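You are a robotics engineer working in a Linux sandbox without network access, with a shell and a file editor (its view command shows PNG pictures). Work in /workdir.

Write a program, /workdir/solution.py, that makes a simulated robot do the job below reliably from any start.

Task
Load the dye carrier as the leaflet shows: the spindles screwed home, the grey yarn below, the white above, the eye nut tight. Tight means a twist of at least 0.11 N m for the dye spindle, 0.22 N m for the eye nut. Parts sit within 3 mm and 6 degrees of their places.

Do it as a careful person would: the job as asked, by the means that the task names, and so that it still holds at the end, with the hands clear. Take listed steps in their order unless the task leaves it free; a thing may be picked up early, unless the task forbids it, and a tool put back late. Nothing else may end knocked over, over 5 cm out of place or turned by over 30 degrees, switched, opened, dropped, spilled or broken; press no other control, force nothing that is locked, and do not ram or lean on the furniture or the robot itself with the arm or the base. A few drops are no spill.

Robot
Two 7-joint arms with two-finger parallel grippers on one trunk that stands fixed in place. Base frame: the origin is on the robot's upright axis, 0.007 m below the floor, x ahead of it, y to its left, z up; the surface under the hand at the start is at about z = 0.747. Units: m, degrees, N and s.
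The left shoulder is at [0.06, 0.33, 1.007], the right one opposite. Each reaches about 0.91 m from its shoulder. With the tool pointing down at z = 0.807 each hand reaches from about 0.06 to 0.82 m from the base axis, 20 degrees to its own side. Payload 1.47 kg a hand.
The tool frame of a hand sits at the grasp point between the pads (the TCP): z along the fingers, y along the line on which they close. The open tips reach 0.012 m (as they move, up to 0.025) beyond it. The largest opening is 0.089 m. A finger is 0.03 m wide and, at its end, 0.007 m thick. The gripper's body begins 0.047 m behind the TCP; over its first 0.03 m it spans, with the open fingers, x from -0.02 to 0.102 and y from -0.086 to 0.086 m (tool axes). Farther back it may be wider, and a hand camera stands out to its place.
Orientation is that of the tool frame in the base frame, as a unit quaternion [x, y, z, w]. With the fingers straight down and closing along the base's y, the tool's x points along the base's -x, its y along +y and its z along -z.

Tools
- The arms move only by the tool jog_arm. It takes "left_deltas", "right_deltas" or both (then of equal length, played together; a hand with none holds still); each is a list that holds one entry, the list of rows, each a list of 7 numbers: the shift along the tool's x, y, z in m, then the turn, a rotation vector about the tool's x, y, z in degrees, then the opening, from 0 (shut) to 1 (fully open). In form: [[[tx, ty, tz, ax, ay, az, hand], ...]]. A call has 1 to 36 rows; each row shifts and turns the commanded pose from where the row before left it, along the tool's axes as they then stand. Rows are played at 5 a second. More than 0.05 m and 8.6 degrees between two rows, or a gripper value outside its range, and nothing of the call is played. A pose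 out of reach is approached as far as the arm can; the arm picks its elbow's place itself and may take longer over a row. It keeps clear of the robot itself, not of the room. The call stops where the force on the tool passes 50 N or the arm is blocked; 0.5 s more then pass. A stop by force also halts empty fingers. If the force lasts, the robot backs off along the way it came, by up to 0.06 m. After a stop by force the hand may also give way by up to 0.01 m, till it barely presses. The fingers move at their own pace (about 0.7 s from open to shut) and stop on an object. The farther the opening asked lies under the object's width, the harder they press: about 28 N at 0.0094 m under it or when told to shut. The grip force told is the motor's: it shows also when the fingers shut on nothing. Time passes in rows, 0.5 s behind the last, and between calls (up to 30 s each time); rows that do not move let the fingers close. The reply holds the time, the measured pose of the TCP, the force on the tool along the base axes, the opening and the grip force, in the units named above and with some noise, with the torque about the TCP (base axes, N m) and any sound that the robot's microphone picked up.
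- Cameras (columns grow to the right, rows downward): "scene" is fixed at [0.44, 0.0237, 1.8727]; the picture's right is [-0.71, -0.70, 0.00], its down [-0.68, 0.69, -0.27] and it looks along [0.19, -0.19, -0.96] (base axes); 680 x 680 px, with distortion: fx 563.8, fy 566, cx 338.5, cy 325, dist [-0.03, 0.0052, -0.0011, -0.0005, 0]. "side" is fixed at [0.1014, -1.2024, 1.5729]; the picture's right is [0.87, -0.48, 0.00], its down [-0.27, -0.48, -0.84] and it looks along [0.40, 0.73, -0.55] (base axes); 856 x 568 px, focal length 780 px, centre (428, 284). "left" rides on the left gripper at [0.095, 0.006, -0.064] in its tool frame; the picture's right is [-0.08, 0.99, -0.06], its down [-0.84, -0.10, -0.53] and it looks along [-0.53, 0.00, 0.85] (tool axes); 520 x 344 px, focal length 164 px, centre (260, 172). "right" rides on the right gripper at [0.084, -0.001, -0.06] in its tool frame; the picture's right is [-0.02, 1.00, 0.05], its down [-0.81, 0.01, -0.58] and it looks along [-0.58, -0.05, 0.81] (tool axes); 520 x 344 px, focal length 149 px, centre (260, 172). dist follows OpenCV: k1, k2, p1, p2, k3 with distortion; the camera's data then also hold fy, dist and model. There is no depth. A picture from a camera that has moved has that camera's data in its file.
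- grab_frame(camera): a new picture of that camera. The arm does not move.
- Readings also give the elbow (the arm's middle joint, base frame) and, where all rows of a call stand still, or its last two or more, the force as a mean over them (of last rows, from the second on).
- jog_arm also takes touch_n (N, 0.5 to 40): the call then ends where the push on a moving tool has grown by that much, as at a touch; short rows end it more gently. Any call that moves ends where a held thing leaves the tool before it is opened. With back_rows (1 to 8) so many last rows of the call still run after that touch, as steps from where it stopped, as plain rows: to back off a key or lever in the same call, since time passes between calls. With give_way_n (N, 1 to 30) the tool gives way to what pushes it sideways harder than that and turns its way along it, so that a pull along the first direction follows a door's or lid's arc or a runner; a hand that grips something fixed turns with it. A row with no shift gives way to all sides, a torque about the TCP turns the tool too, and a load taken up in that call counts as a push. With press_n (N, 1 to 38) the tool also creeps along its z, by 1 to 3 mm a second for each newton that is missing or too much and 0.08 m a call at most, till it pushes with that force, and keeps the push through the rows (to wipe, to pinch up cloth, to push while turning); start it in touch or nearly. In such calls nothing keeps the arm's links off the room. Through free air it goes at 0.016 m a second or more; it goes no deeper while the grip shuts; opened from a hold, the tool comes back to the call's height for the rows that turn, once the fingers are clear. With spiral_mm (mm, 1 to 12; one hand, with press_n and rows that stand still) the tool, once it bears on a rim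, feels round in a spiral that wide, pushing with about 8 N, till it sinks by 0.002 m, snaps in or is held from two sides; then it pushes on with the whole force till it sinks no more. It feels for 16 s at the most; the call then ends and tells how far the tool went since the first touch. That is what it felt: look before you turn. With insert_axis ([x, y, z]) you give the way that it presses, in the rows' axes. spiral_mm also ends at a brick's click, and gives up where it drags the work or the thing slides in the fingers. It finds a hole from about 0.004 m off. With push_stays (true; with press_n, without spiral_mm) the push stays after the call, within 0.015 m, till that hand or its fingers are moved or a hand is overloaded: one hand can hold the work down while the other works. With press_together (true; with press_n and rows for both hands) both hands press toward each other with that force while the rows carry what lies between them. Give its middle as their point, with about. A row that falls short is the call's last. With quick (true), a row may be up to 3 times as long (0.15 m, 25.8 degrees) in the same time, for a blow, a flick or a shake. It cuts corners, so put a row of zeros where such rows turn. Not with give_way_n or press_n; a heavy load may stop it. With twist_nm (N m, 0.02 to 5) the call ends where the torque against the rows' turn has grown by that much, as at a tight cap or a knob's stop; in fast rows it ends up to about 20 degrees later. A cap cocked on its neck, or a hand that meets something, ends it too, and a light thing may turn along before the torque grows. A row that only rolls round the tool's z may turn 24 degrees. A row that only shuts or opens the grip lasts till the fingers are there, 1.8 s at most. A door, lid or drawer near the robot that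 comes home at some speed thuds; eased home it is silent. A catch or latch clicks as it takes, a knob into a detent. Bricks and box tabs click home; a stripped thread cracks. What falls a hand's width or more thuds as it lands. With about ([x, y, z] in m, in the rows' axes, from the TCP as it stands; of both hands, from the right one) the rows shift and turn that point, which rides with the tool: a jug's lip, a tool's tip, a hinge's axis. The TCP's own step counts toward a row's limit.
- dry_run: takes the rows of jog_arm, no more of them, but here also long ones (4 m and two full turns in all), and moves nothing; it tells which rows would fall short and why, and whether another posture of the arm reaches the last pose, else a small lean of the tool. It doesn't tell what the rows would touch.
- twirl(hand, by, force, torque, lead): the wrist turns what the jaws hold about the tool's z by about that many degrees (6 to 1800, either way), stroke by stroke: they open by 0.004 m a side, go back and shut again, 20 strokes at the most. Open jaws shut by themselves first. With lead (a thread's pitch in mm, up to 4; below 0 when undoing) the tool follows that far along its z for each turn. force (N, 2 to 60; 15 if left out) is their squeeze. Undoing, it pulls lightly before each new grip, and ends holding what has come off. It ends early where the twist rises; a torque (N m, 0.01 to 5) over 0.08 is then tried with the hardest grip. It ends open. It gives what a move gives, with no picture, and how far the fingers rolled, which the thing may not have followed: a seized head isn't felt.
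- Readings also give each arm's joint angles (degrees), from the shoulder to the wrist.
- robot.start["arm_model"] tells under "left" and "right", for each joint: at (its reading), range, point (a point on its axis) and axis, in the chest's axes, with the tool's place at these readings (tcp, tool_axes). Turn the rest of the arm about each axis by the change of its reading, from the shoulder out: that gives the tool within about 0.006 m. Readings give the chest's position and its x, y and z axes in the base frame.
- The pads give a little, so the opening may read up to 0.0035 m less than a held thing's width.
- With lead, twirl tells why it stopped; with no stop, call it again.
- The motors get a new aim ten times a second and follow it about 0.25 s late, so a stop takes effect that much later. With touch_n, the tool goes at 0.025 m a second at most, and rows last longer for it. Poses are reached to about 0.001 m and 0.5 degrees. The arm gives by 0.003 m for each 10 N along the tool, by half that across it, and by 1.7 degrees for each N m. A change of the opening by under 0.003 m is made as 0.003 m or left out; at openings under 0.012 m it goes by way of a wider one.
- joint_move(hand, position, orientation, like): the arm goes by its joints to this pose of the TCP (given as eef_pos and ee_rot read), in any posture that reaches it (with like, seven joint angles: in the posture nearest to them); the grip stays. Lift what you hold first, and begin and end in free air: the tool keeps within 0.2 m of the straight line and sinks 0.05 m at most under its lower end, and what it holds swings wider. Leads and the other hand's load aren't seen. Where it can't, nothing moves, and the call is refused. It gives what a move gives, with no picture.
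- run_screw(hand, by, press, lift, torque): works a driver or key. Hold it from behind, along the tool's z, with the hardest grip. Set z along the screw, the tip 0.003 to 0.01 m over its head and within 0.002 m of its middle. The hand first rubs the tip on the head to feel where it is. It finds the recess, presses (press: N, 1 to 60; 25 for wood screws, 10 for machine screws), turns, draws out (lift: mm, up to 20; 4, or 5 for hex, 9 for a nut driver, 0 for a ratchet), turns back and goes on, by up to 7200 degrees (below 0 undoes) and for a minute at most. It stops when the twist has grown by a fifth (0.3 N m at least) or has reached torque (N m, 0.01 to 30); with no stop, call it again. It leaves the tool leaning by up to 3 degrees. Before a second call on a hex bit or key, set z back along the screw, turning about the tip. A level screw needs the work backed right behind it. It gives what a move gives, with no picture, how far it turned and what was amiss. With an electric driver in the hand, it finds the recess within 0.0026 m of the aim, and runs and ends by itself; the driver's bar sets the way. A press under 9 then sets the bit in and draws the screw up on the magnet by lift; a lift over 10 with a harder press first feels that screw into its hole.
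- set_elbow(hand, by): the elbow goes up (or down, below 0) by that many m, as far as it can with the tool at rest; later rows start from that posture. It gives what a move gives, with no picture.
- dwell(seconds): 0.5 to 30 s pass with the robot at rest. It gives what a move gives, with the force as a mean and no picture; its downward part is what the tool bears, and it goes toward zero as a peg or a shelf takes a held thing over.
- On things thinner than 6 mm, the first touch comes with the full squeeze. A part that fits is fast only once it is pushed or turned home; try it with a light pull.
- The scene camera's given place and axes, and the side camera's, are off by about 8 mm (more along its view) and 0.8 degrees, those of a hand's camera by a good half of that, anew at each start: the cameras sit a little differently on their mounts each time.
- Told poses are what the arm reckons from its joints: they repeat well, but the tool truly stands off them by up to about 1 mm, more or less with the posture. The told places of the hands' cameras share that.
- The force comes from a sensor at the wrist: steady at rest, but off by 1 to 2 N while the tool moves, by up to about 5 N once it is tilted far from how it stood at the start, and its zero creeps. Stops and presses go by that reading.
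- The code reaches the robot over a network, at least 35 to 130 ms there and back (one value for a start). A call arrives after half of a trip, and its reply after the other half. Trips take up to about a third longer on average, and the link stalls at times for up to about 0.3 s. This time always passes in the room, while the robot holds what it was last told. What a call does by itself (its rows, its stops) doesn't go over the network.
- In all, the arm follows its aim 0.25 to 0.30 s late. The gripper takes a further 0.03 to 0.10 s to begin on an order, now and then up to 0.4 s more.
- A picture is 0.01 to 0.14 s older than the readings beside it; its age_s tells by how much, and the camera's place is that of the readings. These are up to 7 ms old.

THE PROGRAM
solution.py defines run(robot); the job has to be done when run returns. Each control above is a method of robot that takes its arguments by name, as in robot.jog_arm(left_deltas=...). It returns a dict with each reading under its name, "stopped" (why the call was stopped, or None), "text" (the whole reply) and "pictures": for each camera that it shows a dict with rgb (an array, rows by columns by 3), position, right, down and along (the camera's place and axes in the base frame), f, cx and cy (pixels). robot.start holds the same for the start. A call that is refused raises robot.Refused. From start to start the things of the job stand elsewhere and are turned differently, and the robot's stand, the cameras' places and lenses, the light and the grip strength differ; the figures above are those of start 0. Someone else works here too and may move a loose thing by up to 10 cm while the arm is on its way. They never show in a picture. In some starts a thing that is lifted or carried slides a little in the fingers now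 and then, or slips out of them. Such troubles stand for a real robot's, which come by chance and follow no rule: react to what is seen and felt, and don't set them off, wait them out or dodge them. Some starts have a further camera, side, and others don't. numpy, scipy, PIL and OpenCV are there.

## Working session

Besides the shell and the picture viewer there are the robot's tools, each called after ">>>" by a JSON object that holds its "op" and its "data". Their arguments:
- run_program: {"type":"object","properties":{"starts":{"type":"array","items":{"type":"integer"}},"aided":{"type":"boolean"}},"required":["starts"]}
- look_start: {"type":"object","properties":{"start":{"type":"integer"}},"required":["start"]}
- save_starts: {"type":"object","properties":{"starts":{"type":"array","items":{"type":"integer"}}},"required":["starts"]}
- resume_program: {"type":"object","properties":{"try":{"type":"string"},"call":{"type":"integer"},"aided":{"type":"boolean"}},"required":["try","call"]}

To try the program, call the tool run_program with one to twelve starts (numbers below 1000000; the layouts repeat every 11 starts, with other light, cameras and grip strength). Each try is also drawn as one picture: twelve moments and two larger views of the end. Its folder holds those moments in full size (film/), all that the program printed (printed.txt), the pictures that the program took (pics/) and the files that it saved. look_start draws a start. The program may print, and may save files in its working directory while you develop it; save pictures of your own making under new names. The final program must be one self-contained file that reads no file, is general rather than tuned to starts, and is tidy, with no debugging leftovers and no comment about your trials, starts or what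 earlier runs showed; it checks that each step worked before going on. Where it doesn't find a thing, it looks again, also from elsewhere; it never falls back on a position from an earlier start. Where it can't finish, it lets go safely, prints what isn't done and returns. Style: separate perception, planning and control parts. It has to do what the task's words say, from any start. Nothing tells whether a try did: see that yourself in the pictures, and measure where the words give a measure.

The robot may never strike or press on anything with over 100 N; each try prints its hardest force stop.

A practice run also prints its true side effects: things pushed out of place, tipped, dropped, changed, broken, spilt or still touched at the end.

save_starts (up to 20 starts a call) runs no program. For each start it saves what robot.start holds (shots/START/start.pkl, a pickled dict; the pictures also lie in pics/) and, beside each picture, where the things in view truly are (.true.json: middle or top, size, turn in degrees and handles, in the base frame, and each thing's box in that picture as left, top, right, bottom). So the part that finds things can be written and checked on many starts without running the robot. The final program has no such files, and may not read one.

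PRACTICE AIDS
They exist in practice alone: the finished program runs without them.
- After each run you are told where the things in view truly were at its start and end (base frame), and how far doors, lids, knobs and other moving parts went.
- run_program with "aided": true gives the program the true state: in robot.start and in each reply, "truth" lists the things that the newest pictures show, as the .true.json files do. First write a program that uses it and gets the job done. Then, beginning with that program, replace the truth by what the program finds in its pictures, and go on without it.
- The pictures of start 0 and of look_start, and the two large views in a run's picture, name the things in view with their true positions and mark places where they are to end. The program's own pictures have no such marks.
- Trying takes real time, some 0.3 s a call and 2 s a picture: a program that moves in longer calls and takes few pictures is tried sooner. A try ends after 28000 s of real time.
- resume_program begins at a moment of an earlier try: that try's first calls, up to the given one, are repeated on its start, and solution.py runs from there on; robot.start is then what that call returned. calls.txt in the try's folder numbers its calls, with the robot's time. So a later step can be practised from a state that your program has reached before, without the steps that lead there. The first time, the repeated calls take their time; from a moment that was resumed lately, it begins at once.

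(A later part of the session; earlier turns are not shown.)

```bash
cd /workdir && ls && wc -l src/*.py && cat build.sh && cat dev/spy.py && cat /tmp/o.py
```

```text
build.sh
dev
pics
runs
shots
solution.py
src
start0
v
    16 src/00_head.py
   108 src/10_geometry.py
   256 src/20_shapes.py
   232 src/30_vision.py
   325 src/40_survey.py
   147 src/50_arm.py
   348 src/60_plan.py
   192 src/70_hand.py
   271 src/80_job.py
   230 src/90_load.py
  2125 total
#!/bin/bash
# usage: build.sh [extra dev files...]  -> dev/lib.py (clean) and solution.py (clean + extras)
cd /workdir
python3 - "$@" <<'P'
import glob,sys
s='\n\n\n'.join(open(f).read().strip('\n') for f in sorted(glob.glob('src/*.py')))+'\n'
open('dev/lib.py','w').write(s)
open('solution.py','w').write(s+''.join('\n\n'+open(f).read() for f in sys.argv[1:]))
P
import pickle as _pk, time as _tm, traceback as _tb, sys as _sys
_LOG=[]; _OUT=open('trace.txt','w')
def say(*a): print(*a,file=_OUT,flush=True)
def _r(v,n=4): return np.round(np.asarray(v,float),n).tolist()
def desc(t): return f"{t.kind.name[:14]} m={_r(t.middle)} yaw={bearing(t.pose.x):.1f} z={_r(t.pose.z,3)} s={t.scale:.4f} sc={t.score:.2f}"
_call=Link.call
def _spy(self,control,**a):
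    st=[f.name for f in _tb.extract_stack()[:-1] if f.name not in('play','call','run','<module>','picture')][-3:]
    try: r=_call(self,control,**a)
    except Mishap as e: say('REFUSED',e); raise
    Link.n=getattr(Link,'n',0)+1
    if control=='grab_frame':
        W=_W[0]; h=[x for x in W.hands if x.side==a['camera']]
        pk=lambda t:(t.kind.name,t.kind is CARRIER,t.pose.p,t.pose.R,t.scale)
        _LOG.append(dict(n=Link.n,tag='/'.join(st),cam=a['camera'],pic=r['pictures'][a['camera']],truth=r.get('truth'),state={k:v for k,v in self.readings.items() if k not in('pictures','text','truth')},
            mount=(h[0].mount.p,h[0].mount.R) if h else None,tone=h[0].table_tone if h else None,load=pk(h[0].load) if h and h[0].load else None,table=W.scene.table,things=[pk(t) for t in W.scene.things()]))
        say(Link.n,'PIC',len(_LOG)-1,a['camera'],'/'.join(st))
    else:
        h=a.get('hand') or ('left' if 'left_deltas' in a else 'right')
        ex=[l[:110] for l in r['text'].split('\n') if not l.startswith(('chest','left_','right_','time')) and 'joints allow' not in l]
        dq=np.abs(np.array(a['like'])-r[h+'_joint angles']).max() if 'like' in a else 0
        say(Link.n,r['time'],h[0],'/'.join(st),*r[h+'_eef_pos'],'F',*r[h+'_wrist_force'],'T',*r[h+'_wrist_torque'],'w',r[h+'_width'],'q7',r[h+'_joint angles'][6],f'dq={dq:.0f}' if dq>5 else '',*ex)
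    return r
Link.call=_spy
_W=[]; _init=Workshop.__init__
def _ini(self,robot):
    _W[:]=[self]
    if 'left' not in robot.start.get('pictures',{}) or 'right' not in robot.start['pictures']:
        if 'left_eef_pos' not in robot.start: robot.start.update(robot.dwell(seconds=.5)); Link.n=getattr(Link,'n',0)+1
        robot.start['pictures']={c:robot.grab_frame(camera=c)['pictures'][c] for c in('left','right')}; Link.n=getattr(Link,'n',0)+2
    _init(self,robot)
_CONST={k:v for k,v in list(globals().items()) if isinstance(v,Kind) or isinstance(v,type) and v.__module__==Pose.__module__}
class _P(_pk.Pickler):
    def persistent_id(s,o):
        if isinstance(o,Link): return 'link'
        if isinstance(o,(Kind,type)): return next((k for k,v in _CONST.items() if v is o),None)
def checkpoint(W,tag=''):
    import os; os.makedirs('ck',exist_ok=True); n=getattr(Link,'n',0)
    with open(f'ck/{n}.pkl','wb') as f: _P(f).dump(W.__dict__)
    say('CHECKPOINT',n,tag)
def restore(cls,robot,name,n):
    Link.n=n; W=cls(robot)
    class U(_pk.Unpickler):
        def persistent_load(s,k): return W.link if k=='link' else _CONST[k]
    W.__dict__.update(U(open(f'/workdir/runs/{name}/ck/{n}.pkl','rb')).load()); return W
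Workshop.__init__=_ini
_rc=Scene.read_close
def _rc2(self,view,target,*a):
    m=target.middle; ok=_rc(self,view,target,*a); tr=_LOG[-1]['truth'] or []
    e=min([target.middle-t['centre'] for t in tr],key=norm,default=np.zeros(3))
    say('   SEE',ok,desc(target),'moved',_r((target.middle-m)*1000,1),'err',_r(e*1000,1)); return ok
Scene.read_close=_rc2
_ro=Scene.read_overhead
def _ro2(self,view):
    _ro(self,view); say('   SURVEY',*[f"{t.kind.name.split()[-1 if t.kind.shape is not PACKAGE else 0]}({t.middle[0]:.2f},{t.middle[1]:.2f},{t.score:.2f})" for t in [self.base,*self.loose,*self.fixtures.values()] if t])
Scene.read_overhead=_ro2
def dump():
    for e in _LOG:
        if 'rgb' in e['pic']: e['pic']=dict(e['pic']); e['png']=cv2.imencode('.png',e['pic'].pop('rgb'))[1].tobytes()
    _pk.dump(_LOG,open('log.pkl','wb'))
def guarded(f):
    def run(robot):
        try: f(robot)
        except Exception: say(_tb.format_exc()); print(_tb.format_exc()[-400:])
        finally: dump()
    return run

_rb=Scene.read_base
def _rb2(self,view,*a):
    p=self.base.pose; ok=_rb(self,view,*a); say('   BASE',ok,desc(self.base),'moved',_r((self.base.pose.p-p.p)*1000,1)); return ok
Scene.read_base=_rb2
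_rl=read_load
def read_load(view,held,tool):
    s=_rl(view,held,tool); say('   LOAD',held.kind.name,'d',_r((s.middle-held.middle)@tool.R*1000,1),'rot',_r(rotation_vector(s.pose.R@held.pose.R.T)@tool.R,1),f'sc={s.score:.2f}'); return s
_hp=height_on_peg
def height_on_peg(view,thing,covers):
    r=_hp(view,thing,covers); tr=_LOG[-1]['truth'] or []
    say('   PEG',thing.kind.name,r,'err',_r(min([thing.middle-t['centre'] for t in tr if thing.kind.name.split()[-1] in t['name']],key=norm,default=np.zeros(3))*1000,1)); return r
_ps=Job.persist
def _ps2(self,method,*a):
    self.done=getattr(self,'done',0); checkpoint(self,f'step {self.done} {method.__name__} '+' '.join(x.name for x in a if isinstance(x,Kind)))
    if self.done>=globals().get('STOP_AT',99): raise SystemError('dev stop')
    ok=_ps(self,method,*a); self.done+=1; return ok
Job.persist=_ps2
def _mi(self,*a):
    Exception.__init__(self,*a); say('MISHAP',*a); Mishap.n=getattr(Mishap,'n',0)+1
    if Mishap.n>=globals().get('MAX_MISHAPS',99): raise SystemError(f'dev stop: {a}')
Mishap.__init__=_mi
@guarded
def run(robot):
    if 'RESUME' in globals():
        J=restore(Job,robot,*RESUME); st=Job.steps; k=J.done; Job.steps=lambda s:st(s)[k:]
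    else: J=Job(robot)
    J.run()
MAX_MISHAPS=1
```

```bash
cd /workdir && cat src/00_head.py src/10_geometry.py src/20_shapes.py
```

```text
"""Loads the dye carrier as its leaflet shows.

Three spindles are screwed into the base.  Each takes a grey package, a spacer, a white package and a
sealing cone.  The star plate, the washer and the eye nut then go on the post.

The file has five parts: geometry, the shapes of things, perception, planning and control.
Units are metres, degrees, newtons and seconds; places are in the robot's base frame unless said otherwise.
"""
from dataclasses import dataclass, replace
from functools import cached_property
from itertools import product

import cv2
import numpy as np
from scipy.spatial import cKDTree
from scipy.spatial.transform import Rotation
# ======================================================================================================================
# Geometry
# ======================================================================================================================

X, Y, Z = np.eye(3)


def norm(v):
    return np.linalg.norm(v, axis=-1)


def unit(v):
    v = np.asarray(v, float)
    return v / np.maximum(norm(v), 1e-12)[..., None]


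def level(v):
    """The horizontal part of a vector."""
    return np.asarray(v) * (1, 1, 0)


def heading(degrees):
    """The horizontal unit vector (or vectors) at this bearing."""
    angle = np.radians(degrees)
    return np.stack([np.cos(angle), np.sin(angle), np.zeros_like(angle)], -1)


def bearing(v):
    return np.degrees(np.arctan2(v[1], v[0]))


def angle_between(a, b):
    return np.degrees(np.arccos(np.clip(unit(a) @ unit(b), -1, 1)))


def wrapped(degrees, period=360):
    return (degrees + period / 2) % period - period / 2


def rotation(vector):
    """The rotation matrix of a rotation vector in degrees."""
    return cv2.Rodrigues(np.radians(np.asarray(vector, float)))[0]


def rotation_vector(matrix):
    return np.degrees(cv2.Rodrigues(np.ascontiguousarray(matrix))[0].ravel())


def swing(a, b):
    """The shortest rotation that takes direction a to direction b."""
    return rotation(unit(np.cross(a, b)) * angle_between(a, b))


def axes(z, x):
    """The rotation whose z is given and whose x is as near as can be to the one given."""
    z = unit(z)
    x = unit(x - z * (x @ z))
    return np.column_stack([x, np.cross(z, x), z])


def ramp(value, low, high):
    """0 at low, 1 at high, and no further."""
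    return np.clip((value - low) / (high - low), 0, 1)


def spaced(low, high, step):
    """Evenly spaced values from low to high, at most step apart."""
    return np.linspace(low, high, int(np.ceil(abs(high - low) / step)) + 1)


class Pose:
    """A place p and an orientation R."""

    def __init__(self, p=(0, 0, 0), R=None):
        self.p = np.array(p, float)
        self.R = np.eye(3) if R is None else np.array(R, float)
        self.x, self.y, self.z = self.R.T

    def __matmul__(self, other):
        return Pose(self.apply(other.p), self.R @ other.R)

    def inverse(self):
        return Pose(-self.p @ self.R, self.R.T)

    def apply(self, points):
        return np.asarray(points) @ self.R.T + self.p

    def local(self, points):
        return (np.asarray(points) - self.p) @ self.R

    def shifted(self, shift):
        return Pose(self.p + shift, self.R)

    def at_height(self, z):
        return self.shifted((z - self.p[2]) * Z)

    def turned(self, R, about=None):
        about = self.p if about is None else about
        return Pose(about + R @ (self.p - about), R @ self.R)

    def toward(self, other, share):
        """The pose this share of the way to the other."""
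        turn = rotation_vector(other.R @ self.R.T)
        return Pose(self.p + share * (other.p - self.p), rotation(share * turn) @ self.R)

    def gap(self, other):
        """Distance and angle to the other pose."""
        return norm(other.p - self.p), norm(rotation_vector(other.R @ self.R.T))
# ======================================================================================================================
# The shapes of things
#
# A solid gives its outline as seen from an eye (points and tangents), points on its surface, and convex hulls
# (planes n.p + c <= 0) that tell what it hides.
# ======================================================================================================================

FACETS = 16
EDGE_STEP = 0.0025
SKIN_STEP = 0.005


def rim(radius, step):
    """Unit vectors round a circle of this radius."""
    count = int(np.clip(2 * np.pi * radius / step, 12, 120))
    return heading(np.arange(count) * 360 / count)


def segment(a, b):
    """Points and tangents along a straight edge."""
    count = max(1, int(norm(b - a) / EDGE_STEP))
    share = (np.arange(count)[:, None] + 0.5) / count
    return a + share * (b - a), np.tile(unit(b - a), (count, 1))


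class Drum:
    """An upright cylinder or cut-off cone.  `circles` are the radii of bores and marks on its faces."""

    def __init__(self, radius, bottom, top, top_radius=None, circles=(), at=(0, 0, 0)):
        self.ends = [(np.add(at, bottom * Z), radius), (np.add(at, top * Z), top_radius or radius)]
        self.circles = circles
        self.slope = (self.ends[1][1] - radius) / (top - bottom)
        normals = heading(np.arange(FACETS) * 360 / FACETS) - self.slope * Z
        offsets = -normals @ self.ends[0][0] - radius * np.cos(np.pi / FACETS)
        sides = np.column_stack([normals, offsets]) / np.hypot(1, self.slope)
        self.hulls = [np.vstack([sides, [0, 0, -1, at[2] + bottom], [0, 0, 1, -at[2] - top]])]

    def outline(self, eye):
        (low, r_low), (high, r_high) = self.ends
        sight = eye - low
        horizon = r_low + self.slope * sight[2]
        edges = []
        for (centre, radius), faces_eye in zip(self.ends, (eye[2] < low[2], eye[2] > high[2])):
            for r in (radius, *self.circles) if faces_eye else (radius,):
                out = rim(r, EDGE_STEP)
                out = out[faces_eye | (out @ sight > horizon)]
                edges.append((centre + r * out, out[:, [1, 0, 2]] * (-1, 1, 0)))
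        if abs(horizon) < norm(sight[:2]):
            aside = np.degrees(np.arccos(horizon / norm(sight[:2])))
            flanks = heading(bearing(sight) + np.array([-aside, aside]))
            edges += [segment(low + r_low * out, high + r_high * out) for out in flanks]
        return edges

    @cached_property
    def skin(self):
        (low, r_low), (high, r_high) = self.ends
        length = np.hypot(norm(high - low), r_high - r_low)
        hoops = [(low + t * (high - low), r_low + t * (r_high - r_low)) for t in spaced(0, 1, SKIN_STEP / length)]
        inner = min(self.circles, default=0.0) + 0.001
        hoops += [(centre, r) for centre, radius in self.ends for r in spaced(inner, radius, SKIN_STEP)[:-1]]
        return np.vstack([centre + r * rim(r, SKIN_STEP) for centre, r in hoops])


class Box:
    """A box between two corners, turned about z by `yaw`."""

    def __init__(self, low, high, yaw=0, step=SKIN_STEP):
        self.low, self.high, self.R = np.array(low, float), np.array(high, float), rotation(yaw * Z)
        self.step = step
        planes = np.column_stack([np.vstack([self.R.T, -self.R.T]), np.concatenate([-self.high, self.low])])
        self.hulls = [np.resize(planes, (FACETS + 2, 4))]

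    @cached_property
    def edges(self):
        corners = np.array(list(product(*zip(self.low, self.high))))
        return [segment(self.R @ a, self.R @ b) for a in corners for b in corners
                if np.sum(a != b) == 1 and np.all(a <= b)]

    def outline(self, eye):
        return self.edges

    @cached_property
    def skin(self):
        grid = np.array(list(product(*(spaced(a, b, self.step) for a, b in zip(self.low, self.high)))))
        return grid[np.any((grid == self.low) | (grid == self.high), axis=1)] @ self.R.T


class Loop:
    """A ring of round wire that stands in the x-z plane."""

    def __init__(self, radius, wire, height):
        self.out = rim(radius, EDGE_STEP)[:, [0, 2, 1]]
        self.core = height * Z + radius * self.out
        self.wire = wire
        self.hulls = []

    def outline(self, eye):
        along = np.cross(Y, self.out)
        across = unit(np.cross(along, eye - self.core))
        return [(self.core + side * self.wire * across, along) for side in (-1, 1)]

    @cached_property
    def skin(self):
        return np.vstack([self.core[::2] + self.wire * way for way in (self.out[::2], -self.out[::2], Y, -Y)])


class Shape:
    """Solids joined into one body.  Where the solids of a `flat` one run into each other, no edge shows."""

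    def __init__(self, *solids, flat=False):
        self.solids, self.flat = solids, flat
        self.hulls = np.array([hull for solid in solids for hull in solid.hulls])
        self.skin = np.vstack([solid.skin for solid in solids])
        self.height = self.skin[:, 2].max()
        self.radius = norm(self.skin[:, :2]).max()
        self.middle = self.height / 2 * Z

    def outline(self, eye):
        points, tangents = map(np.vstack, zip(*(edge for solid in self.solids for edge in solid.outline(eye))))
        if self.flat:
            shows = heights_over(self.hulls, level(points) + self.middle).max(2).min(1) > -0.0003
            return points[shows], tangents[shows]
        return points, tangents


def heights_over(hulls, points):
    """The signed distance of each point from each plane of each hull."""
    planes = hulls.reshape(-1, 4)
    return (points @ planes[:, :3].T + planes[:, 3]).reshape(len(points), *hulls.shape[:2])


def placed_hulls(hulls, pose, scale=1.0, grown=0.0):
    normals = hulls[..., :3] @ pose.R.T
    return np.concatenate([normals, (scale * hulls[..., 3] - normals @ pose.p - grown)[..., None]], -1)


def hidden(points, eye, hulls):
    """Which points have one of the hulls between them and the eye."""
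    near = heights_over(hulls, points).astype(np.float32)
    slope = heights_over(hulls, eye[None]).astype(np.float32) - near
    with np.errstate(divide="ignore", invalid="ignore"):
        crossing = -near / slope
    enter = np.where(slope < 0, crossing, 0).max(2, initial=0)
    leave = np.where(slope >= 0, crossing, 1).min(2, initial=1)
    return np.any(enter < leave, axis=1)


@dataclass(frozen=True, eq=False)
class Kind:
    """A kind of thing.  Its frame has z up as it is mounted, and the origin in the middle of its underside.

    `rests` lists the ways in which it may lie: the tilt of its z, and the bearings that look different.
    """
    name: str
    count: int
    colour: str
    shape: Shape
    rests: tuple = ((0, (0,)),)

    def attitudes(self):
        return [rotation(yaw * Z) @ rotation(tilt * X) for tilt, yaws in self.rests for yaw in yaws]


# The kit's proportions.  Its true size is found at each start, as a scale common to all parts.
PLATE_RADIUS, PLATE_TOP = 0.095, 0.012
SEAT_CIRCLE, BOSS_RADIUS, BOSS_TOP = 0.062, 0.015, 0.026
POST_RADIUS, POST_SHOULDER, POST_TOP = 0.009, 0.153, 0.180
STUD_RADIUS, STUD_LENGTH = 0.005, 0.010
COLLAR_RADIUS, COLLAR_TOP = 0.016, 0.022
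ROD_RADIUS, SPINDLE_LENGTH = 0.008, 0.150
NUT_RADIUS, NUT_BODY, EYE_RADIUS, EYE_WIRE, EYE_HEIGHT = 0.015, 0.016, 0.016, 0.004, 0.034
STAR_ARM, STAR_THICKNESS, BLOCK_TOP = 0.009, 0.005, 0.0148
SEAT_BEARINGS = (0, 120, 240)
SEATS = SEAT_CIRCLE * heading(np.array(SEAT_BEARINGS))
SPINDLE_FOOT = BOSS_TOP - STUD_LENGTH
THREAD_PITCH = 0.0015


def spindle_solids(at):
    return (Drum(STUD_RADIUS, 0, STUD_LENGTH, at=at), Drum(COLLAR_RADIUS, STUD_LENGTH, COLLAR_TOP, at=at),
            Drum(ROD_RADIUS, COLLAR_TOP, 0.146, at=at), Drum(ROD_RADIUS, 0.146, SPINDLE_LENGTH, 0.0055, at=at))


PACKAGE = Shape(Drum(0.0268, 0.002, 0.0437), Drum(0.0115, 0, 0.046, circles=(0.0088,)))
PACKAGE_RESTS = ((0, (0,)), (90, range(0, 180, 12)))
BASE = Kind("carrier base", 1, "steel",
            Shape(Drum(PLATE_RADIUS, 0, PLATE_TOP), Drum(POST_RADIUS, PLATE_TOP, POST_SHOULDER),
                  Drum(STUD_RADIUS, POST_SHOULDER, POST_TOP),
                  *(Drum(BOSS_RADIUS, PLATE_TOP, BOSS_TOP, circles=(0.0065,), at=seat) for seat in SEATS)),
            ((0, range(0, 120, 4)),))
SPINDLE = Kind("dye spindle", 3, "steel", Shape(*spindle_solids((0, 0, 0))), ((94, range(0, 360, 3)),))
CARRIER = replace(BASE, shape=Shape(*BASE.shape.solids,
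                                    *(solid for seat in SEATS for solid in spindle_solids(seat + SPINDLE_FOOT * Z))))
GREY = Kind("grey package", 3, "grey", PACKAGE, PACKAGE_RESTS)
SPACER = Kind("package spacer", 3, "orange", Shape(Drum(0.024, 0, 0.009, circles=(0.0088,))))
WHITE = Kind("white package", 3, "white", PACKAGE, PACKAGE_RESTS)
CONE = Kind("sealing cone", 3, "black", Shape(Drum(0.022, 0, 0.007), Drum(0.022, 0.007, 0.013, 0.013, (0.0088,))))
STAR = Kind("star plate", 1, "steel",
            Shape(Drum(0.018, 0, STAR_THICKNESS, circles=(0.006,)),
                  *(Drum(0.016, 0, STAR_THICKNESS, circles=(0.0095,), at=seat) for seat in SEATS),
                  *(Box((0.012, -STAR_ARM, 0), (0.051, STAR_ARM, STAR_THICKNESS), yaw) for yaw in SEAT_BEARINGS),
                  flat=True),
            ((0, range(0, 120, 3)),))
WASHER = Kind("thick washer", 1, "yellow", Shape(Drum(0.015, 0, 0.008, circles=(0.006,))))
NUT = Kind("eye nut", 1, "steel",
           Shape(Drum(NUT_RADIUS, 0, NUT_BODY, circles=(0.006,)), Loop(EYE_RADIUS, EYE_WIRE, EYE_HEIGHT)),
           ((107, range(0, 360, 12)), (0, range(0, 180, 15))))
RACK = Kind("rack", 1, "wood",
            Shape(Box((-0.088, -0.028, 0), (0.088, 0.028, 0.024)),
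                  *(Drum(0.0055, 0.0235, 0.024, at=(x, 0, 0)) for x in (-0.062, 0, 0.062))),
            ((0, range(0, 180, 3)),))
BLOCK = Kind("block", 1, "wood", Shape(Drum(0.0385, 0, BLOCK_TOP)))
LEAFLET = Kind("leaflet", 1, "steel", Shape(Box((-0.225, -0.001, 0), (0.225, 0.001, 0.32), step=0.01)),
               ((30, range(60, 121, 2)),))


@dataclass(eq=False)
class Thing:
    """One thing at its place.  `score`, from 0 to 1, tells how well it matched the last picture."""
    kind: Kind
    pose: Pose
    scale: float
    score: float = 0.0

    def point(self, local):
        return self.pose.apply(self.scale * np.asarray(local))

    def at(self, pose):
        return replace(self, pose=pose)

    def resting_on(self, z):
        return self.at(self.pose.shifted((z - self.skin[:, 2].min()) * Z))

    def hulls(self, grown=0.0):
        return placed_hulls(self.kind.shape.hulls, self.pose, self.scale, grown)

    @property
    def middle(self):
        return self.point(self.kind.shape.middle)

    @property
    def skin(self):
        return self.point(self.kind.shape.skin)

    @property
    def height(self):
        return self.scale * self.kind.shape.height

    @property
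    def radius(self):
        return self.scale * self.kind.shape.radius

    @property
    def extent(self):
        """The radius of a ball round its middle that holds all of it."""
        return np.hypot(self.radius, self.height / 2)
```

```bash
cd /workdir && cat src/50_arm.py src/60_plan.py
```

```text
# ======================================================================================================================
# Planning: the arms and the room that they need
# ======================================================================================================================

FULL_WIDTH = 0.0888
PAD_HALF = 0.015
PALM = 0.047
WRIST = 0.247
LIMIT_MARGIN = np.array([5, 5, 5, 5, 5, 5, 6])
JOINT_EASE = np.array([1, 1, 0.25, 1, 0.7, 1, 1])
LIMB_RADII = (0.065, 0.06, 0.048)
FAR = 0.05


def finger_tip(width):
    """How far beyond the TCP the fingers end; they swing forward as they close."""
    return np.sqrt(0.055 ** 2 - (width / 2 - 0.0089) ** 2) - 0.030


def gripper_boxes(width):
    """The low and high corners of the boxes that hold the fingers and the body, in the tool's frame."""
    tip, side = finger_tip(width), width / 2
    finger = np.array([[(-PAD_HALF, side, tip - 0.018), (PAD_HALF, side + 0.0075, tip)],
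                       [(-0.016, side, tip - 0.045), (0.016, side + 0.016, tip - 0.018)],
                       [(-0.019, side, tip - 0.062), (0.019, side + 0.032, tip - 0.045)],
                       [(-0.022, side, -0.095), (0.022, 0.058 + 0.37 * width, tip - 0.062)]])
    body = np.array([[(-0.024, -0.055, -0.065), (0.024, 0.055, -PALM)],
                     [(-0.030, -0.058, -0.085), (0.030, 0.058, -0.065)],
                     [(-0.041, -0.058, -0.160), (0.041, 0.058, -0.085)],
                     [(-0.058, -0.022, -0.130), (0.0, 0.022, -0.082)]])
    return np.concatenate([finger, np.sort(finger * (1, -1, 1), axis=1), body])


def box_distances(boxes, points):
    """The distance of each point from the nearest box; below zero inside."""
    out = np.abs(points[:, None] - boxes.mean(1)) - (boxes[:, 1] - boxes[:, 0]) / 2
    return (norm(np.maximum(out, 0)) + np.minimum(out.max(2), 0)).min(1)


def lowest(boxes, pose):
    """The height of the boxes' lowest corner."""
    return pose.p[2] + (boxes * pose.R[2]).min(1).sum(1).min()


def segment_distances(points, a, b):
    share = np.clip((points - a) @ (b - a) / max((b - a) @ (b - a), 1e-12), 0, 1)
    return norm(points - a - share[:, None] * (b - a))


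class Arm:
    """The kinematics and the bulk of one arm.  Postures are seven joint angles."""

    def __init__(self, side, start):
        model = start["arm_model"][side]
        chest = Pose(start["chest position"], np.transpose(start["chest axes"]))
        x, _, z = np.array(model["tool_axes"])
        self.rest = np.array(model["at"])
        self.low, self.high = np.transpose(model["range"]) + np.array([LIMIT_MARGIN, -LIMIT_MARGIN])
        self.points, self.axes = chest.apply(model["point"]), unit(np.array(model["axis"]) @ chest.R.T)
        self.tool = chest @ Pose(model["tcp"], axes(z, x))
        self.shoulder = self.points[0]
        self.outward = np.sign(self.shoulder[1])
        self.roll_sign = np.sign(self.axes[6] @ self.tool.z)
        picture = start["pictures"][side]
        camera = self.tool.local(np.array(picture["position"]) - 0.018 * np.array(picture["along"]))
        self.camera_boxes = np.array([[camera - 0.025, camera + 0.025],
                                      [(0.03, -0.018, -0.145), (camera[0], 0.018, camera[2] - 0.008)]])

    def chain(self, posture):
        """A point on each joint's axis, the axes, and the tool's pose."""
        R, p, points, turns = np.eye(3), np.zeros(3), [], []
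        for point, axis, angle in zip(self.points, self.axes, posture - self.rest):
            points.append(R @ point + p)
            turns.append(R @ axis)
            R = R @ rotation(axis * angle)
            p = points[-1] - R @ point
        return np.array(points), np.array(turns), Pose(p, R) @ self.tool

    def pose(self, posture):
        return self.chain(posture)[2]

    def may_reach(self, pose):
        """A quick test that rules out poses that are surely too far."""
        return norm(pose.p - WRIST * pose.z - self.shoulder) < 0.725

    def solve(self, pose, posture):
        """The posture near this one that reaches the pose, or None."""
        if not self.may_reach(pose):
            return None
        for _ in range(30):
            points, turns, tool = self.chain(posture)
            miss = np.concatenate([pose.p - tool.p, 0.3 * np.radians(rotation_vector(pose.R @ tool.R.T))])
            if norm(miss) < 2e-4:
                return posture
            slopes = np.vstack([np.cross(turns, tool.p - points).T, 0.3 * turns.T]) * JOINT_EASE
            damping = (2e-5 + 0.05 * miss @ miss) * np.eye(6)
            step = np.degrees(JOINT_EASE * (slopes.T @ np.linalg.solve(slopes @ slopes.T + damping, miss)))
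            posture = np.clip(posture + step * min(1, 25 / np.abs(step).max()), self.low, self.high)
        return None

    def posture(self, pose):
        """A posture with the elbow up that reaches the pose, or None."""
        wrist = pose.p - 0.2 * pose.z - self.shoulder
        for forearm in (0, 70, -70) if pose.z[2] > -0.9 else (0,):
            seed = np.array([bearing(wrist) * self.axes[0][2], 25, 0, 95, forearm, 60, 0.0])
            tool = self.pose(seed)
            seed[6] = self.roll_sign * bearing(pose.x @ swing(tool.z, pose.z) @ tool.R)
            posture = self.solve(pose, seed)
            if posture is not None:
                return posture
        return None

    def follow(self, posture, poses):
        """The postures on straight lines through these poses, or None where the arm can't follow them smoothly."""
        postures = [posture]
        for before, after in zip([self.pose(posture), *poses], poses):
            distance, angle = before.gap(after)
            for share in spaced(0, 1, 1 / max(distance / 0.025, angle / 15, 1))[1:]:
                posture = self.solve(before.toward(after, share), postures[-1])
                if posture is None or np.abs(posture - postures[-1]).max() > 30:
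                    return None
                postures.append(posture)
        return postures

    def roll_room(self, posture):
        """How far the tool can roll backward (below zero) and forward from a posture."""
        return np.sort(self.roll_sign * (np.array([self.low[6], self.high[6]]) - posture[6]))

    def boxes(self, width):
        return np.concatenate([gripper_boxes(width), self.camera_boxes])

    def skin(self, width):
        return np.vstack([Box(low, high, step=0.015).skin for low, high in self.boxes(width)])

    def hand_clearance(self, pose, width, cloud):
        """How far the gripper is from the nearest point, up to FAR."""
        boxes, points = self.boxes(width), pose.local(cloud)
        near = np.all((points > boxes.min((0, 1)) - FAR) & (points < boxes.max((0, 1)) + FAR), axis=1)
        return box_distances(boxes, points[near]).min(initial=FAR)

    def limb_clearance(self, posture, cloud, table):
        """How far the forearm and the wrist are from the nearest point and the table, up to FAR."""
        points, _, tool = self.chain(posture)
        joints = np.array([points[3], points[4], tool.p - WRIST * tool.z, tool.p - 0.18 * tool.z])
        cloud = cloud[cloud[:, 2] > joints[:, 2].min() - max(LIMB_RADII) - FAR]
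        return min(min(segment_distances(cloud, a, b).min(initial=1), a[2] - table, b[2] - table, FAR + radius) - radius
                   for a, b, radius in zip(joints, joints[1:], LIMB_RADII))
# ======================================================================================================================
# Planning: grasps, places and ways
# ======================================================================================================================

HOVER = 0.075
FLOOR_GAP = 0.0007
PITCHES = (0, 10, -10, 20, -20, 30, -30, 38, -38, 46, -46, 54, -54)
WORK_REACH = 0.6


@dataclass
class Grasp:
    """A pose of the tool, the width of what it takes there, and the opening with which it comes."""
    pose: Pose
    width: float
    opening: float
    cost: float

    @property
    def hover(self):
        return self.pose.shifted(HOVER * unit(Z - 2 * self.pose.z))


@dataclass
class Plan:
    """An option that was chosen, the arm for it, and the posture in which that arm begins."""
    option: object
    arm: Arm
    posture: np.ndarray
    cost: float


def cheapest(options, assess):
    """The cheapest plan.  Options are (cost, option); assess(option) gives its plans, with what they cost on top."""
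    best = None
    for cost, option in sorted(options, key=lambda entry: entry[0]):
        if best is not None and cost >= best.cost:
            break
        for plan in assess(option):
            plan.cost += cost
            if best is None or plan.cost < best.cost:
                best = plan
    return best


def pinch(low, depth, closing, down, pitch):
    """The tool's pose when its pads reach down to `low` and bear on the `depth` above it.

    The tool leans from `down` by `pitch` about the line of closing; then it is a corner of the pads that is lowest.
    """
    z = rotation(pitch * closing) @ down
    x, angle = np.cross(closing, z), np.radians(abs(pitch))
    if pitch == 0:
        return Pose(low, axes(z, x))
    aside = min((PAD_HALF - depth * np.sin(angle)) / np.cos(angle), 0.35 * depth * (1 / np.tan(angle) - 1))
    return Pose(low + np.sign(pitch) * (PAD_HALF * x - aside * np.cross(closing, down)), axes(z, x))


def grasps_at(tips, width, cost):
    """Grasps with the middle of the finger tips at this pose: with room to spare, and a narrow one."""
    pose = tips.shifted(-finger_tip(width) * tips.z)
    return [Grasp(pose, width, width + 0.018, cost), Grasp(pose, width, width + 0.008, cost + 0.8)]


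def ring_grasps(thing, pitches):
    foot = thing.middle - thing.height / 2 * Z
    for yaw, pitch in product(range(0, 360, 10), pitches):
        depth = min(thing.height - FLOOR_GAP, 0.018 + abs(pitch) * 0.0003)
        bearing_depth = depth / 3 if thing.kind is CONE else depth
        tips = pinch(foot + (thing.height - depth) * Z, bearing_depth, heading(yaw), -Z, pitch)
        yield from grasps_at(tips, 2 * thing.radius, abs(pitch) / 10)


def lying_grasps(thing, station, radius, depth, pitches, rolls, cost):
    """Grasps across a round thing that lies on its side, at a station along its axis."""
    axis, centre = thing.pose.z, thing.point(station * Z)
    for roll, pitch, side in product(rolls, pitches, (1, -1)):
        down = rotation(roll * axis) @ axes(axis, -Z)[:, 0]
        reach = depth + abs(pitch) * 0.0001 - abs(roll) * 0.0001
        tips = pinch(centre + reach * down, reach, side * np.cross(axis, down), down, pitch)
        yield from grasps_at(tips, 2 * radius * thing.scale, cost + abs(pitch) / 8 + abs(roll) / 12 + 0.3 * (side < 0))


def star_grasps(thing, pitches):
    for yaw, side, pitch in product(SEAT_BEARINGS, (1, -1), pitches):
        arm = thing.pose.R @ heading(yaw)
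        foot = thing.middle + 0.032 * thing.scale * arm - thing.height / 2 * Z
        for under in (-FLOOR_GAP, 0.01) if pitch else (-FLOOR_GAP,):
            tips = pinch(foot - under * Z, thing.height + under, side * np.cross(Z, arm), -Z, pitch)
            cost = abs(pitch) / (10 if under > 0 else 4) + 2 * (side < 0)
            for grasp in grasps_at(tips, 2 * STAR_ARM * thing.scale, cost):
                yield replace(grasp, opening=grasp.opening + 0.008)


def grasps(thing, square):
    """The ways to take a thing.  Only `square` ones hold it well enough to be mounted."""
    pitches, rolls = ((0,), (0,)) if square else (PITCHES, (0, 12, -12, 22, -22, 30, -30, 36, -36))
    if thing.kind is SPINDLE:
        return [grasp for station in (0.055, 0.045, 0.065, 0.075, 0.085)
                for grasp in lying_grasps(thing, station, ROD_RADIUS, 0.007, pitches, rolls, 60 * abs(station - 0.055))]
    if thing.kind is STAR:
        return list(star_grasps(thing, pitches))
    if thing.kind is NUT:
        return list(lying_grasps(thing, 0.002, NUT_RADIUS, 0.008, pitches, rolls, 0))
    return list(ring_grasps(thing, pitches))


def crowding(clearance):
    """The cost of coming this close to something."""
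    return 2.5 * ramp(clearance, 0.009, 0.001)


class Planner:
    """Chooses grasps, places and ways through the scene as it is known."""

    def __init__(self, scene):
        self.scene = scene

    def reach(self, arm, poses, cloud, posture=None):
        """The postures in which an arm passes through these poses with its limbs clear, or None."""
        if not all(map(arm.may_reach, poses)):
            return None
        posture = arm.posture(poses[0]) if posture is None else posture
        postures = None if posture is None else arm.follow(posture, poses)
        if postures is None or min(posture[3] for posture in postures) < 28:
            return None
        clear = min(arm.limb_clearance(posture, cloud, self.scene.table) for posture in postures[::-3])
        return postures if clear > 0.01 else None

    def grasp(self, thing, arms, square, near=None):
        """The best way for one of the arms to take a thing; if the arm is `near` it in a posture, one from there."""
        cloud = self.scene.cloud(but=[thing])
        cloud = cloud[norm(cloud - thing.middle) < 0.45]
        own, options = thing.skin, grasps(thing, square)
        here = None if near is None else arms[0].pose(near)

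        def assess(grasp):
            way = [grasp.hover, grasp.pose, grasp.pose.shifted(0.015 * Z)]
            if min(lowest(gripper_boxes(width), grasp.pose) for width in (grasp.width, grasp.opening)) < self.scene.table:
                return
            if box_distances(gripper_boxes(grasp.width), grasp.pose.local(own)).min() < -0.0015:
                return
            for arm in arms:
                if lowest(arm.camera_boxes, grasp.pose) < self.scene.table + 0.008 or not arm.may_reach(grasp.pose):
                    continue
                clear = min(arm.hand_clearance(grasp.pose, grasp.width, cloud),
                            *(arm.hand_clearance(grasp.pose.toward(grasp.hover, share), grasp.opening, cloud)
                              for share in (0, 0.2, 0.5, 1)))
                postures = self.reach(arm, way, cloud) if clear > 0.001 else None
                if postures is not None:
                    strain = abs(postures[0][6]) / 400 + norm(level(grasp.pose.p - arm.shoulder)) / 2
                    yield Plan(grasp, arm, postures[0], crowding(clear) + strain * (near is None))

        return cheapest([(grasp.cost + (here.gap(grasp.pose)[1] / 60 if here else 0), grasp) for grasp in options], assess)

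    def placing(self, arm, load, width, targets, lift, near, cloud):
        """The best of the target poses (cost, pose) for a held thing, to be reached from `lift` above."""
        def assess(target):
            pose = target @ load.pose.inverse()
            above = pose.shifted(lift * Z)
            if not arm.may_reach(above) or lowest(arm.boxes(width + 0.006), pose) < self.scene.table - 0.001:
                return
            clear = min(arm.hand_clearance(pose.toward(above, share), width + 0.012, cloud) for share in (0, 0.5, 1))
            postures = self.reach(arm, [above, pose], cloud) if clear > 0.002 else None
            if postures is not None:
                strain = np.abs(postures[0] - near).max() / 300 + ramp(abs(postures[0][6]), 130, 170)
                yield Plan(target, arm, postures[0], crowding(clear / 2) + strain)

        return cheapest(targets, assess)

    def wound_back(self, arm, load, targets):
        """The targets, at a cost that is the lower the more room the wrist has to turn a thread in from there."""
        postures = [(arm.posture(target @ load.pose.inverse()), target) for _, target in targets]
        return [(-arm.roll_room(posture)[1] / 15, target) for posture, target in postures if posture is not None]

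    def free_places(self, radius, arms, keep_clear=()):
        """Places (cost, point) on the table with room for a thing of this radius, which all these arms reach well."""
        scene = self.scene
        places = np.array(list(product(spaced(0.3, 0.74, 0.02), spaced(-0.56, 0.56, 0.02), [scene.table])))
        room = cKDTree(scene.cloud()[:, :2]).query(places[:, :2])[0]
        for a, b in [(scene.base.pose.p,) * 2, *keep_clear]:
            room = np.minimum(room, segment_distances(places, a, b) - scene.base.radius - 0.02)
        inside = np.array([scene.edge_distance(place) for place in places])
        reach = np.array([norm(level(places - arm.shoulder)) for arm in arms])
        good = (room > radius + 0.012) & (inside > radius + 0.05) & (reach.max(0) < 0.67) & (reach.min(0) > 0.33)
        cost = 3 * ramp(room - radius, 0.06, 0.012) + ramp(inside - radius, 0.15, 0.05)
        return list(zip(cost[good], places[good]))

    def setting_down(self, arm, posture, load, width, users, keep_clear, share):
        """Where to lay a held thing for the arms `users`, tipped by this share of the way to how it would lie."""
        held = load.at(arm.pose(posture) @ load.pose)
        rest = rotation(share * rotation_vector(swing(held.pose.z, resting_axis(held))))
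        held = held.at(held.pose.turned(rest)).resting_on(self.scene.table)
        radius = norm(level(held.skin - held.middle)).max()
        places = self.free_places(radius, [arm] if arm in users else [arm, users[0]], keep_clear)
        places = sorted(((cost + 2 * norm(level(place - held.middle)), place) for cost, place in places),
                        key=lambda entry: entry[0])
        targets = []
        for (cost, place), turn in product(places[:120], (0, 25, -25, 50, -50, 90, -90)):
            follow = bearing(place - arm.shoulder) - bearing(held.middle - arm.shoulder)
            pose = held.pose.turned(rotation((follow + turn) * Z), held.middle)
            targets.append((cost + abs(turn) / 100, pose.shifted(level(place - held.middle))))
        return self.placing(arm, load, width, targets, HOVER, posture, self.scene.cloud())

    def base_way(self, arms):
        """The corners of a way on which to slide the base to where the arms can work on it, and the parts on that way."""
        scene, start = self.scene, self.scene.base.pose.p
        others = [*scene.loose, *scene.fixtures.values()]
        feet = [level(cv2.convexHull(thing.skin[:, :2].astype(np.float32))[:, 0] @ np.eye(2, 3)) for thing in others]
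        feet = [np.vstack([segment(a, b)[0][::3] for a, b in zip(foot, np.roll(foot, 1, 0))]) for foot in feet]
        owner, points = np.repeat(np.arange(len(feet)), list(map(len, feet))), np.vstack(feet) + scene.table * Z
        allowed = np.minimum(scene.base.radius + 0.012, norm(points - start) - 0.001)

        def way_cost(way):
            met = np.any([segment_distances(points, a, b) < allowed for a, b in zip(way, way[1:])], axis=0)
            blockers = [others[k] for k in np.unique(owner[met])]
            idle = sum(norm(level(way[-1] - arm.shoulder)) > WORK_REACH for arm in arms)
            cost = (0, 4, 100)[idle] + 4 * norm(np.diff(way, axis=0)).sum() + 0.3 * len(way)
            return cost + sum(1 if thing in scene.loose else 50 for thing in blockers), way, blockers

        goals = [np.array([x, y, scene.table]) for x, y in product(spaced(0.44, 0.62, 0.02), spaced(-0.2, 0.2, 0.02))]
        goals = [goal for goal in goals if scene.edge_distance(goal) > scene.base.radius + 0.04]
        corners = [start + 0.09 * heading(yaw) for yaw in range(120, 241, 30)]
        ways = [[start, start]] + [[start, goal] for goal in goals] + [[start, *rest] for rest in product(corners, goals)]
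        return min(map(way_cost, ways), key=lambda entry: entry[0])[1:]

    def sliding(self, arms, goal):
        """A low grip on the post with which an arm can slide the base to the goal, pushing with a pad's face."""
        base, width = self.scene.base, 2 * POST_RADIUS * self.scene.scale
        shift, cloud, own = level(goal - base.pose.p), self.scene.cloud(but=[base]), base.skin
        options = []
        for height, lean, askew, side, camera in product((0.07, 0.09, 0.11), (50, 62), (0, 20, -20, 40, -40), (90, -90), (1, -1)):
            z = np.sin(np.radians(lean)) * heading(bearing(shift) + side + askew) - np.cos(np.radians(lean)) * Z
            pose = Pose(base.pose.p + height * Z - 0.004 * z, axes(z, camera * Z))
            options.append((20 * height + abs(askew) / 30, Grasp(pose, width, width + 0.035, 0)))

        def assess(grasp):
            for arm in arms:
                clear = min(arm.hand_clearance(grasp.pose, grasp.opening, own),
                            arm.hand_clearance(grasp.hover, grasp.opening, np.vstack([own, cloud])),
                            *(arm.hand_clearance(grasp.pose.shifted(share * shift), grasp.opening, cloud)
                              for share in spaced(0, 1, 0.2)))
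                way = [grasp.hover, grasp.pose, grasp.pose.shifted(shift), grasp.hover.shifted(shift)]
                postures = self.reach(arm, way, cloud) if clear > 0.008 else None
                if postures is not None:
                    yield Plan(grasp, arm, postures[0], crowding(clear / 2) + np.ptp(postures, axis=0).max() / 100)

        return cheapest(options, assess)

    def passing(self, giver, posture, load, width, taker, holds, opening):
        """Where one arm can hold a thing upright for the other to take it in one of the `holds` (in the thing's frame)."""
        cloud, options = self.scene.cloud(), []
        side = level((load.pose.inverse()).z)
        for x, y, rise, aside, hold in product((0.44, 0.52), (0, 0.12, -0.12), (0.25, 0.31), (90, 65), holds):
            R = rotation((-giver.outward * aside - bearing(side)) * Z)
            grip = (Pose(R=R) @ load.pose.inverse()).p
            options.append((5 * rise + abs(y) - x, (Pose((x, y, self.scene.table + rise - grip[2]), R), hold)))

        def assess(option):
            thing, hold = option
            give, take = thing @ load.pose.inverse(), thing @ hold
            bulk = give.apply(giver.skin(width + 0.012))
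            clear = min(giver.hand_clearance(give, width, cloud), norm(cloud - thing.p).min())
            if clear < 0.04 or taker.hand_clearance(take, opening, bulk[norm(bulk - give.p) > 0.04]) < 0.004:
                return
            giving = self.reach(giver, [give, give.shifted(-0.06 * give.z)], cloud)
            taking = self.reach(taker, [take.shifted(0.05 * Z), take], cloud)
            if giving is not None and taking is not None and giving[0][3] < 155:
                strain = np.abs(giving[0] - posture).max() / 400 + ramp(taking[0][3], 70, 30)
                yield Plan((giving[0], hold), taker, taking[0], strain + 2 * max(take.x @ give.z, 0))

        return cheapest(options, assess)

    def tightening(self, arms, spindle, arc):
        """A slanting grip on a standing spindle's collar, from which an arm can turn it clockwise through this arc."""
        cloud = self.scene.cloud()
        collar, width = spindle.point((STUD_LENGTH + COLLAR_TOP) / 2 * Z), 2 * COLLAR_RADIUS * spindle.scale
        cloud = cloud[(norm(cloud - collar) > 0.03) & (norm(cloud - collar) < 0.45)]
        options = []
        for yaw, pitch in product(range(0, 360, 10), (46, -46, 56, -56)):
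            tips = pinch(collar - 0.011 * Z, 0.011, heading(yaw), -Z, pitch)
            options.append((abs(pitch) / 50, grasps_at(tips, width, 0)[0]))

        def assess(grasp):
            sweep = [grasp.pose.turned(rotation(-angle * Z), collar) for angle in spaced(0, arc, 10)]
            way = [grasp.hover, *sweep, replace(grasp, pose=sweep[-1]).hover]
            for arm in filter(lambda arm: arm.may_reach(grasp.hover), arms):
                clear = min(arm.hand_clearance(pose, grasp.opening, cloud) for pose in way)
                postures = self.reach(arm, way, cloud) if clear > 0.002 else None
                if postures is not None:
                    yield Plan(grasp, arm, postures[0], crowding(clear) + np.ptp(postures, axis=0).max() / 60)

        return cheapest(options, assess)

    def viewing(self, arm, point, lean, yaw, distance):
        """A posture in which the open hand points at a point from this far, its camera toward the bearing `yaw`."""
        cloud = self.scene.cloud()
        R = rotation(lean * np.cross(unit(level(point - arm.shoulder)), Z)) @ axes(-Z, heading(yaw))
        pose = Pose(point - R @ (0.03, 0, distance), R)
        postures = self.reach(arm, [pose], cloud) if arm.hand_clearance(pose, FULL_WIDTH, cloud) > 0.025 else None
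        return None if postures is None else postures[0]

    def raised(self, arm, posture, height):
        """A posture like this one with the tool at least this high, drawn toward the shoulder where need be."""
        pose = arm.pose(posture)
        inward = unit(level(arm.shoulder - pose.p))
        for pull in spaced(0, 0.2, 0.04):
            postures = arm.follow(posture, [pose.at_height(max(height, pose.p[2])).shifted(pull * inward)])
            if postures is not None and postures[-1][3] > 35:
                return postures[-1]
        return posture

    def route(self, arm, start, goal, width, load, other_hand):
        """The postures through which an arm can swing from one posture to another, clear of everything, or None."""
        table = self.scene.table
        cloud = np.vstack([self.scene.cloud(), other_hand])
        tree = cKDTree(cloud)

        def clearance(posture):
            pose = arm.pose(posture)
            clear = min(arm.hand_clearance(pose, width, cloud), arm.limb_clearance(posture, cloud, table),
                        lowest(arm.boxes(width), pose) - table)
            if load is None:
                return clear
            skin = pose.apply(load.skin[::5])
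            return min(clear, tree.query(skin, distance_upper_bound=FAR)[0].min(), skin[:, 2].min() - table)

        def is_clear(a, b):
            first, last, span = clearance(a), clearance(b), np.abs(b - a).max()
            return all(clearance(a + (b - a) * done / span)
                       >= min(0.03, 0.7 * first + 0.001 * done, 0.7 * last + 0.001 * (span - done))
                       for done in spaced(0, span, 3)[1:-1])

        if is_clear(start, goal):
            return [goal]
        for height in table + np.array([0.18, 0.28, 0.4]):
            up, over = self.raised(arm, start, height), self.raised(arm, goal, height)
            for way in ([up, goal], [over, goal], [up, over, goal]):
                if all(is_clear(a, b) for a, b in zip([start, *way], way)):
                    return way
        return None


def resting_axis(thing):
    """The direction of a thing's z in the way of lying that is nearest to its attitude."""
    z = thing.pose.z
    tilt = np.radians(min([tilt for tilt, _ in thing.kind.rests], key=lambda tilt: abs(tilt - angle_between(z, Z))))
    return np.cos(tilt) * Z + np.sin(tilt) * unit(level(z))
```

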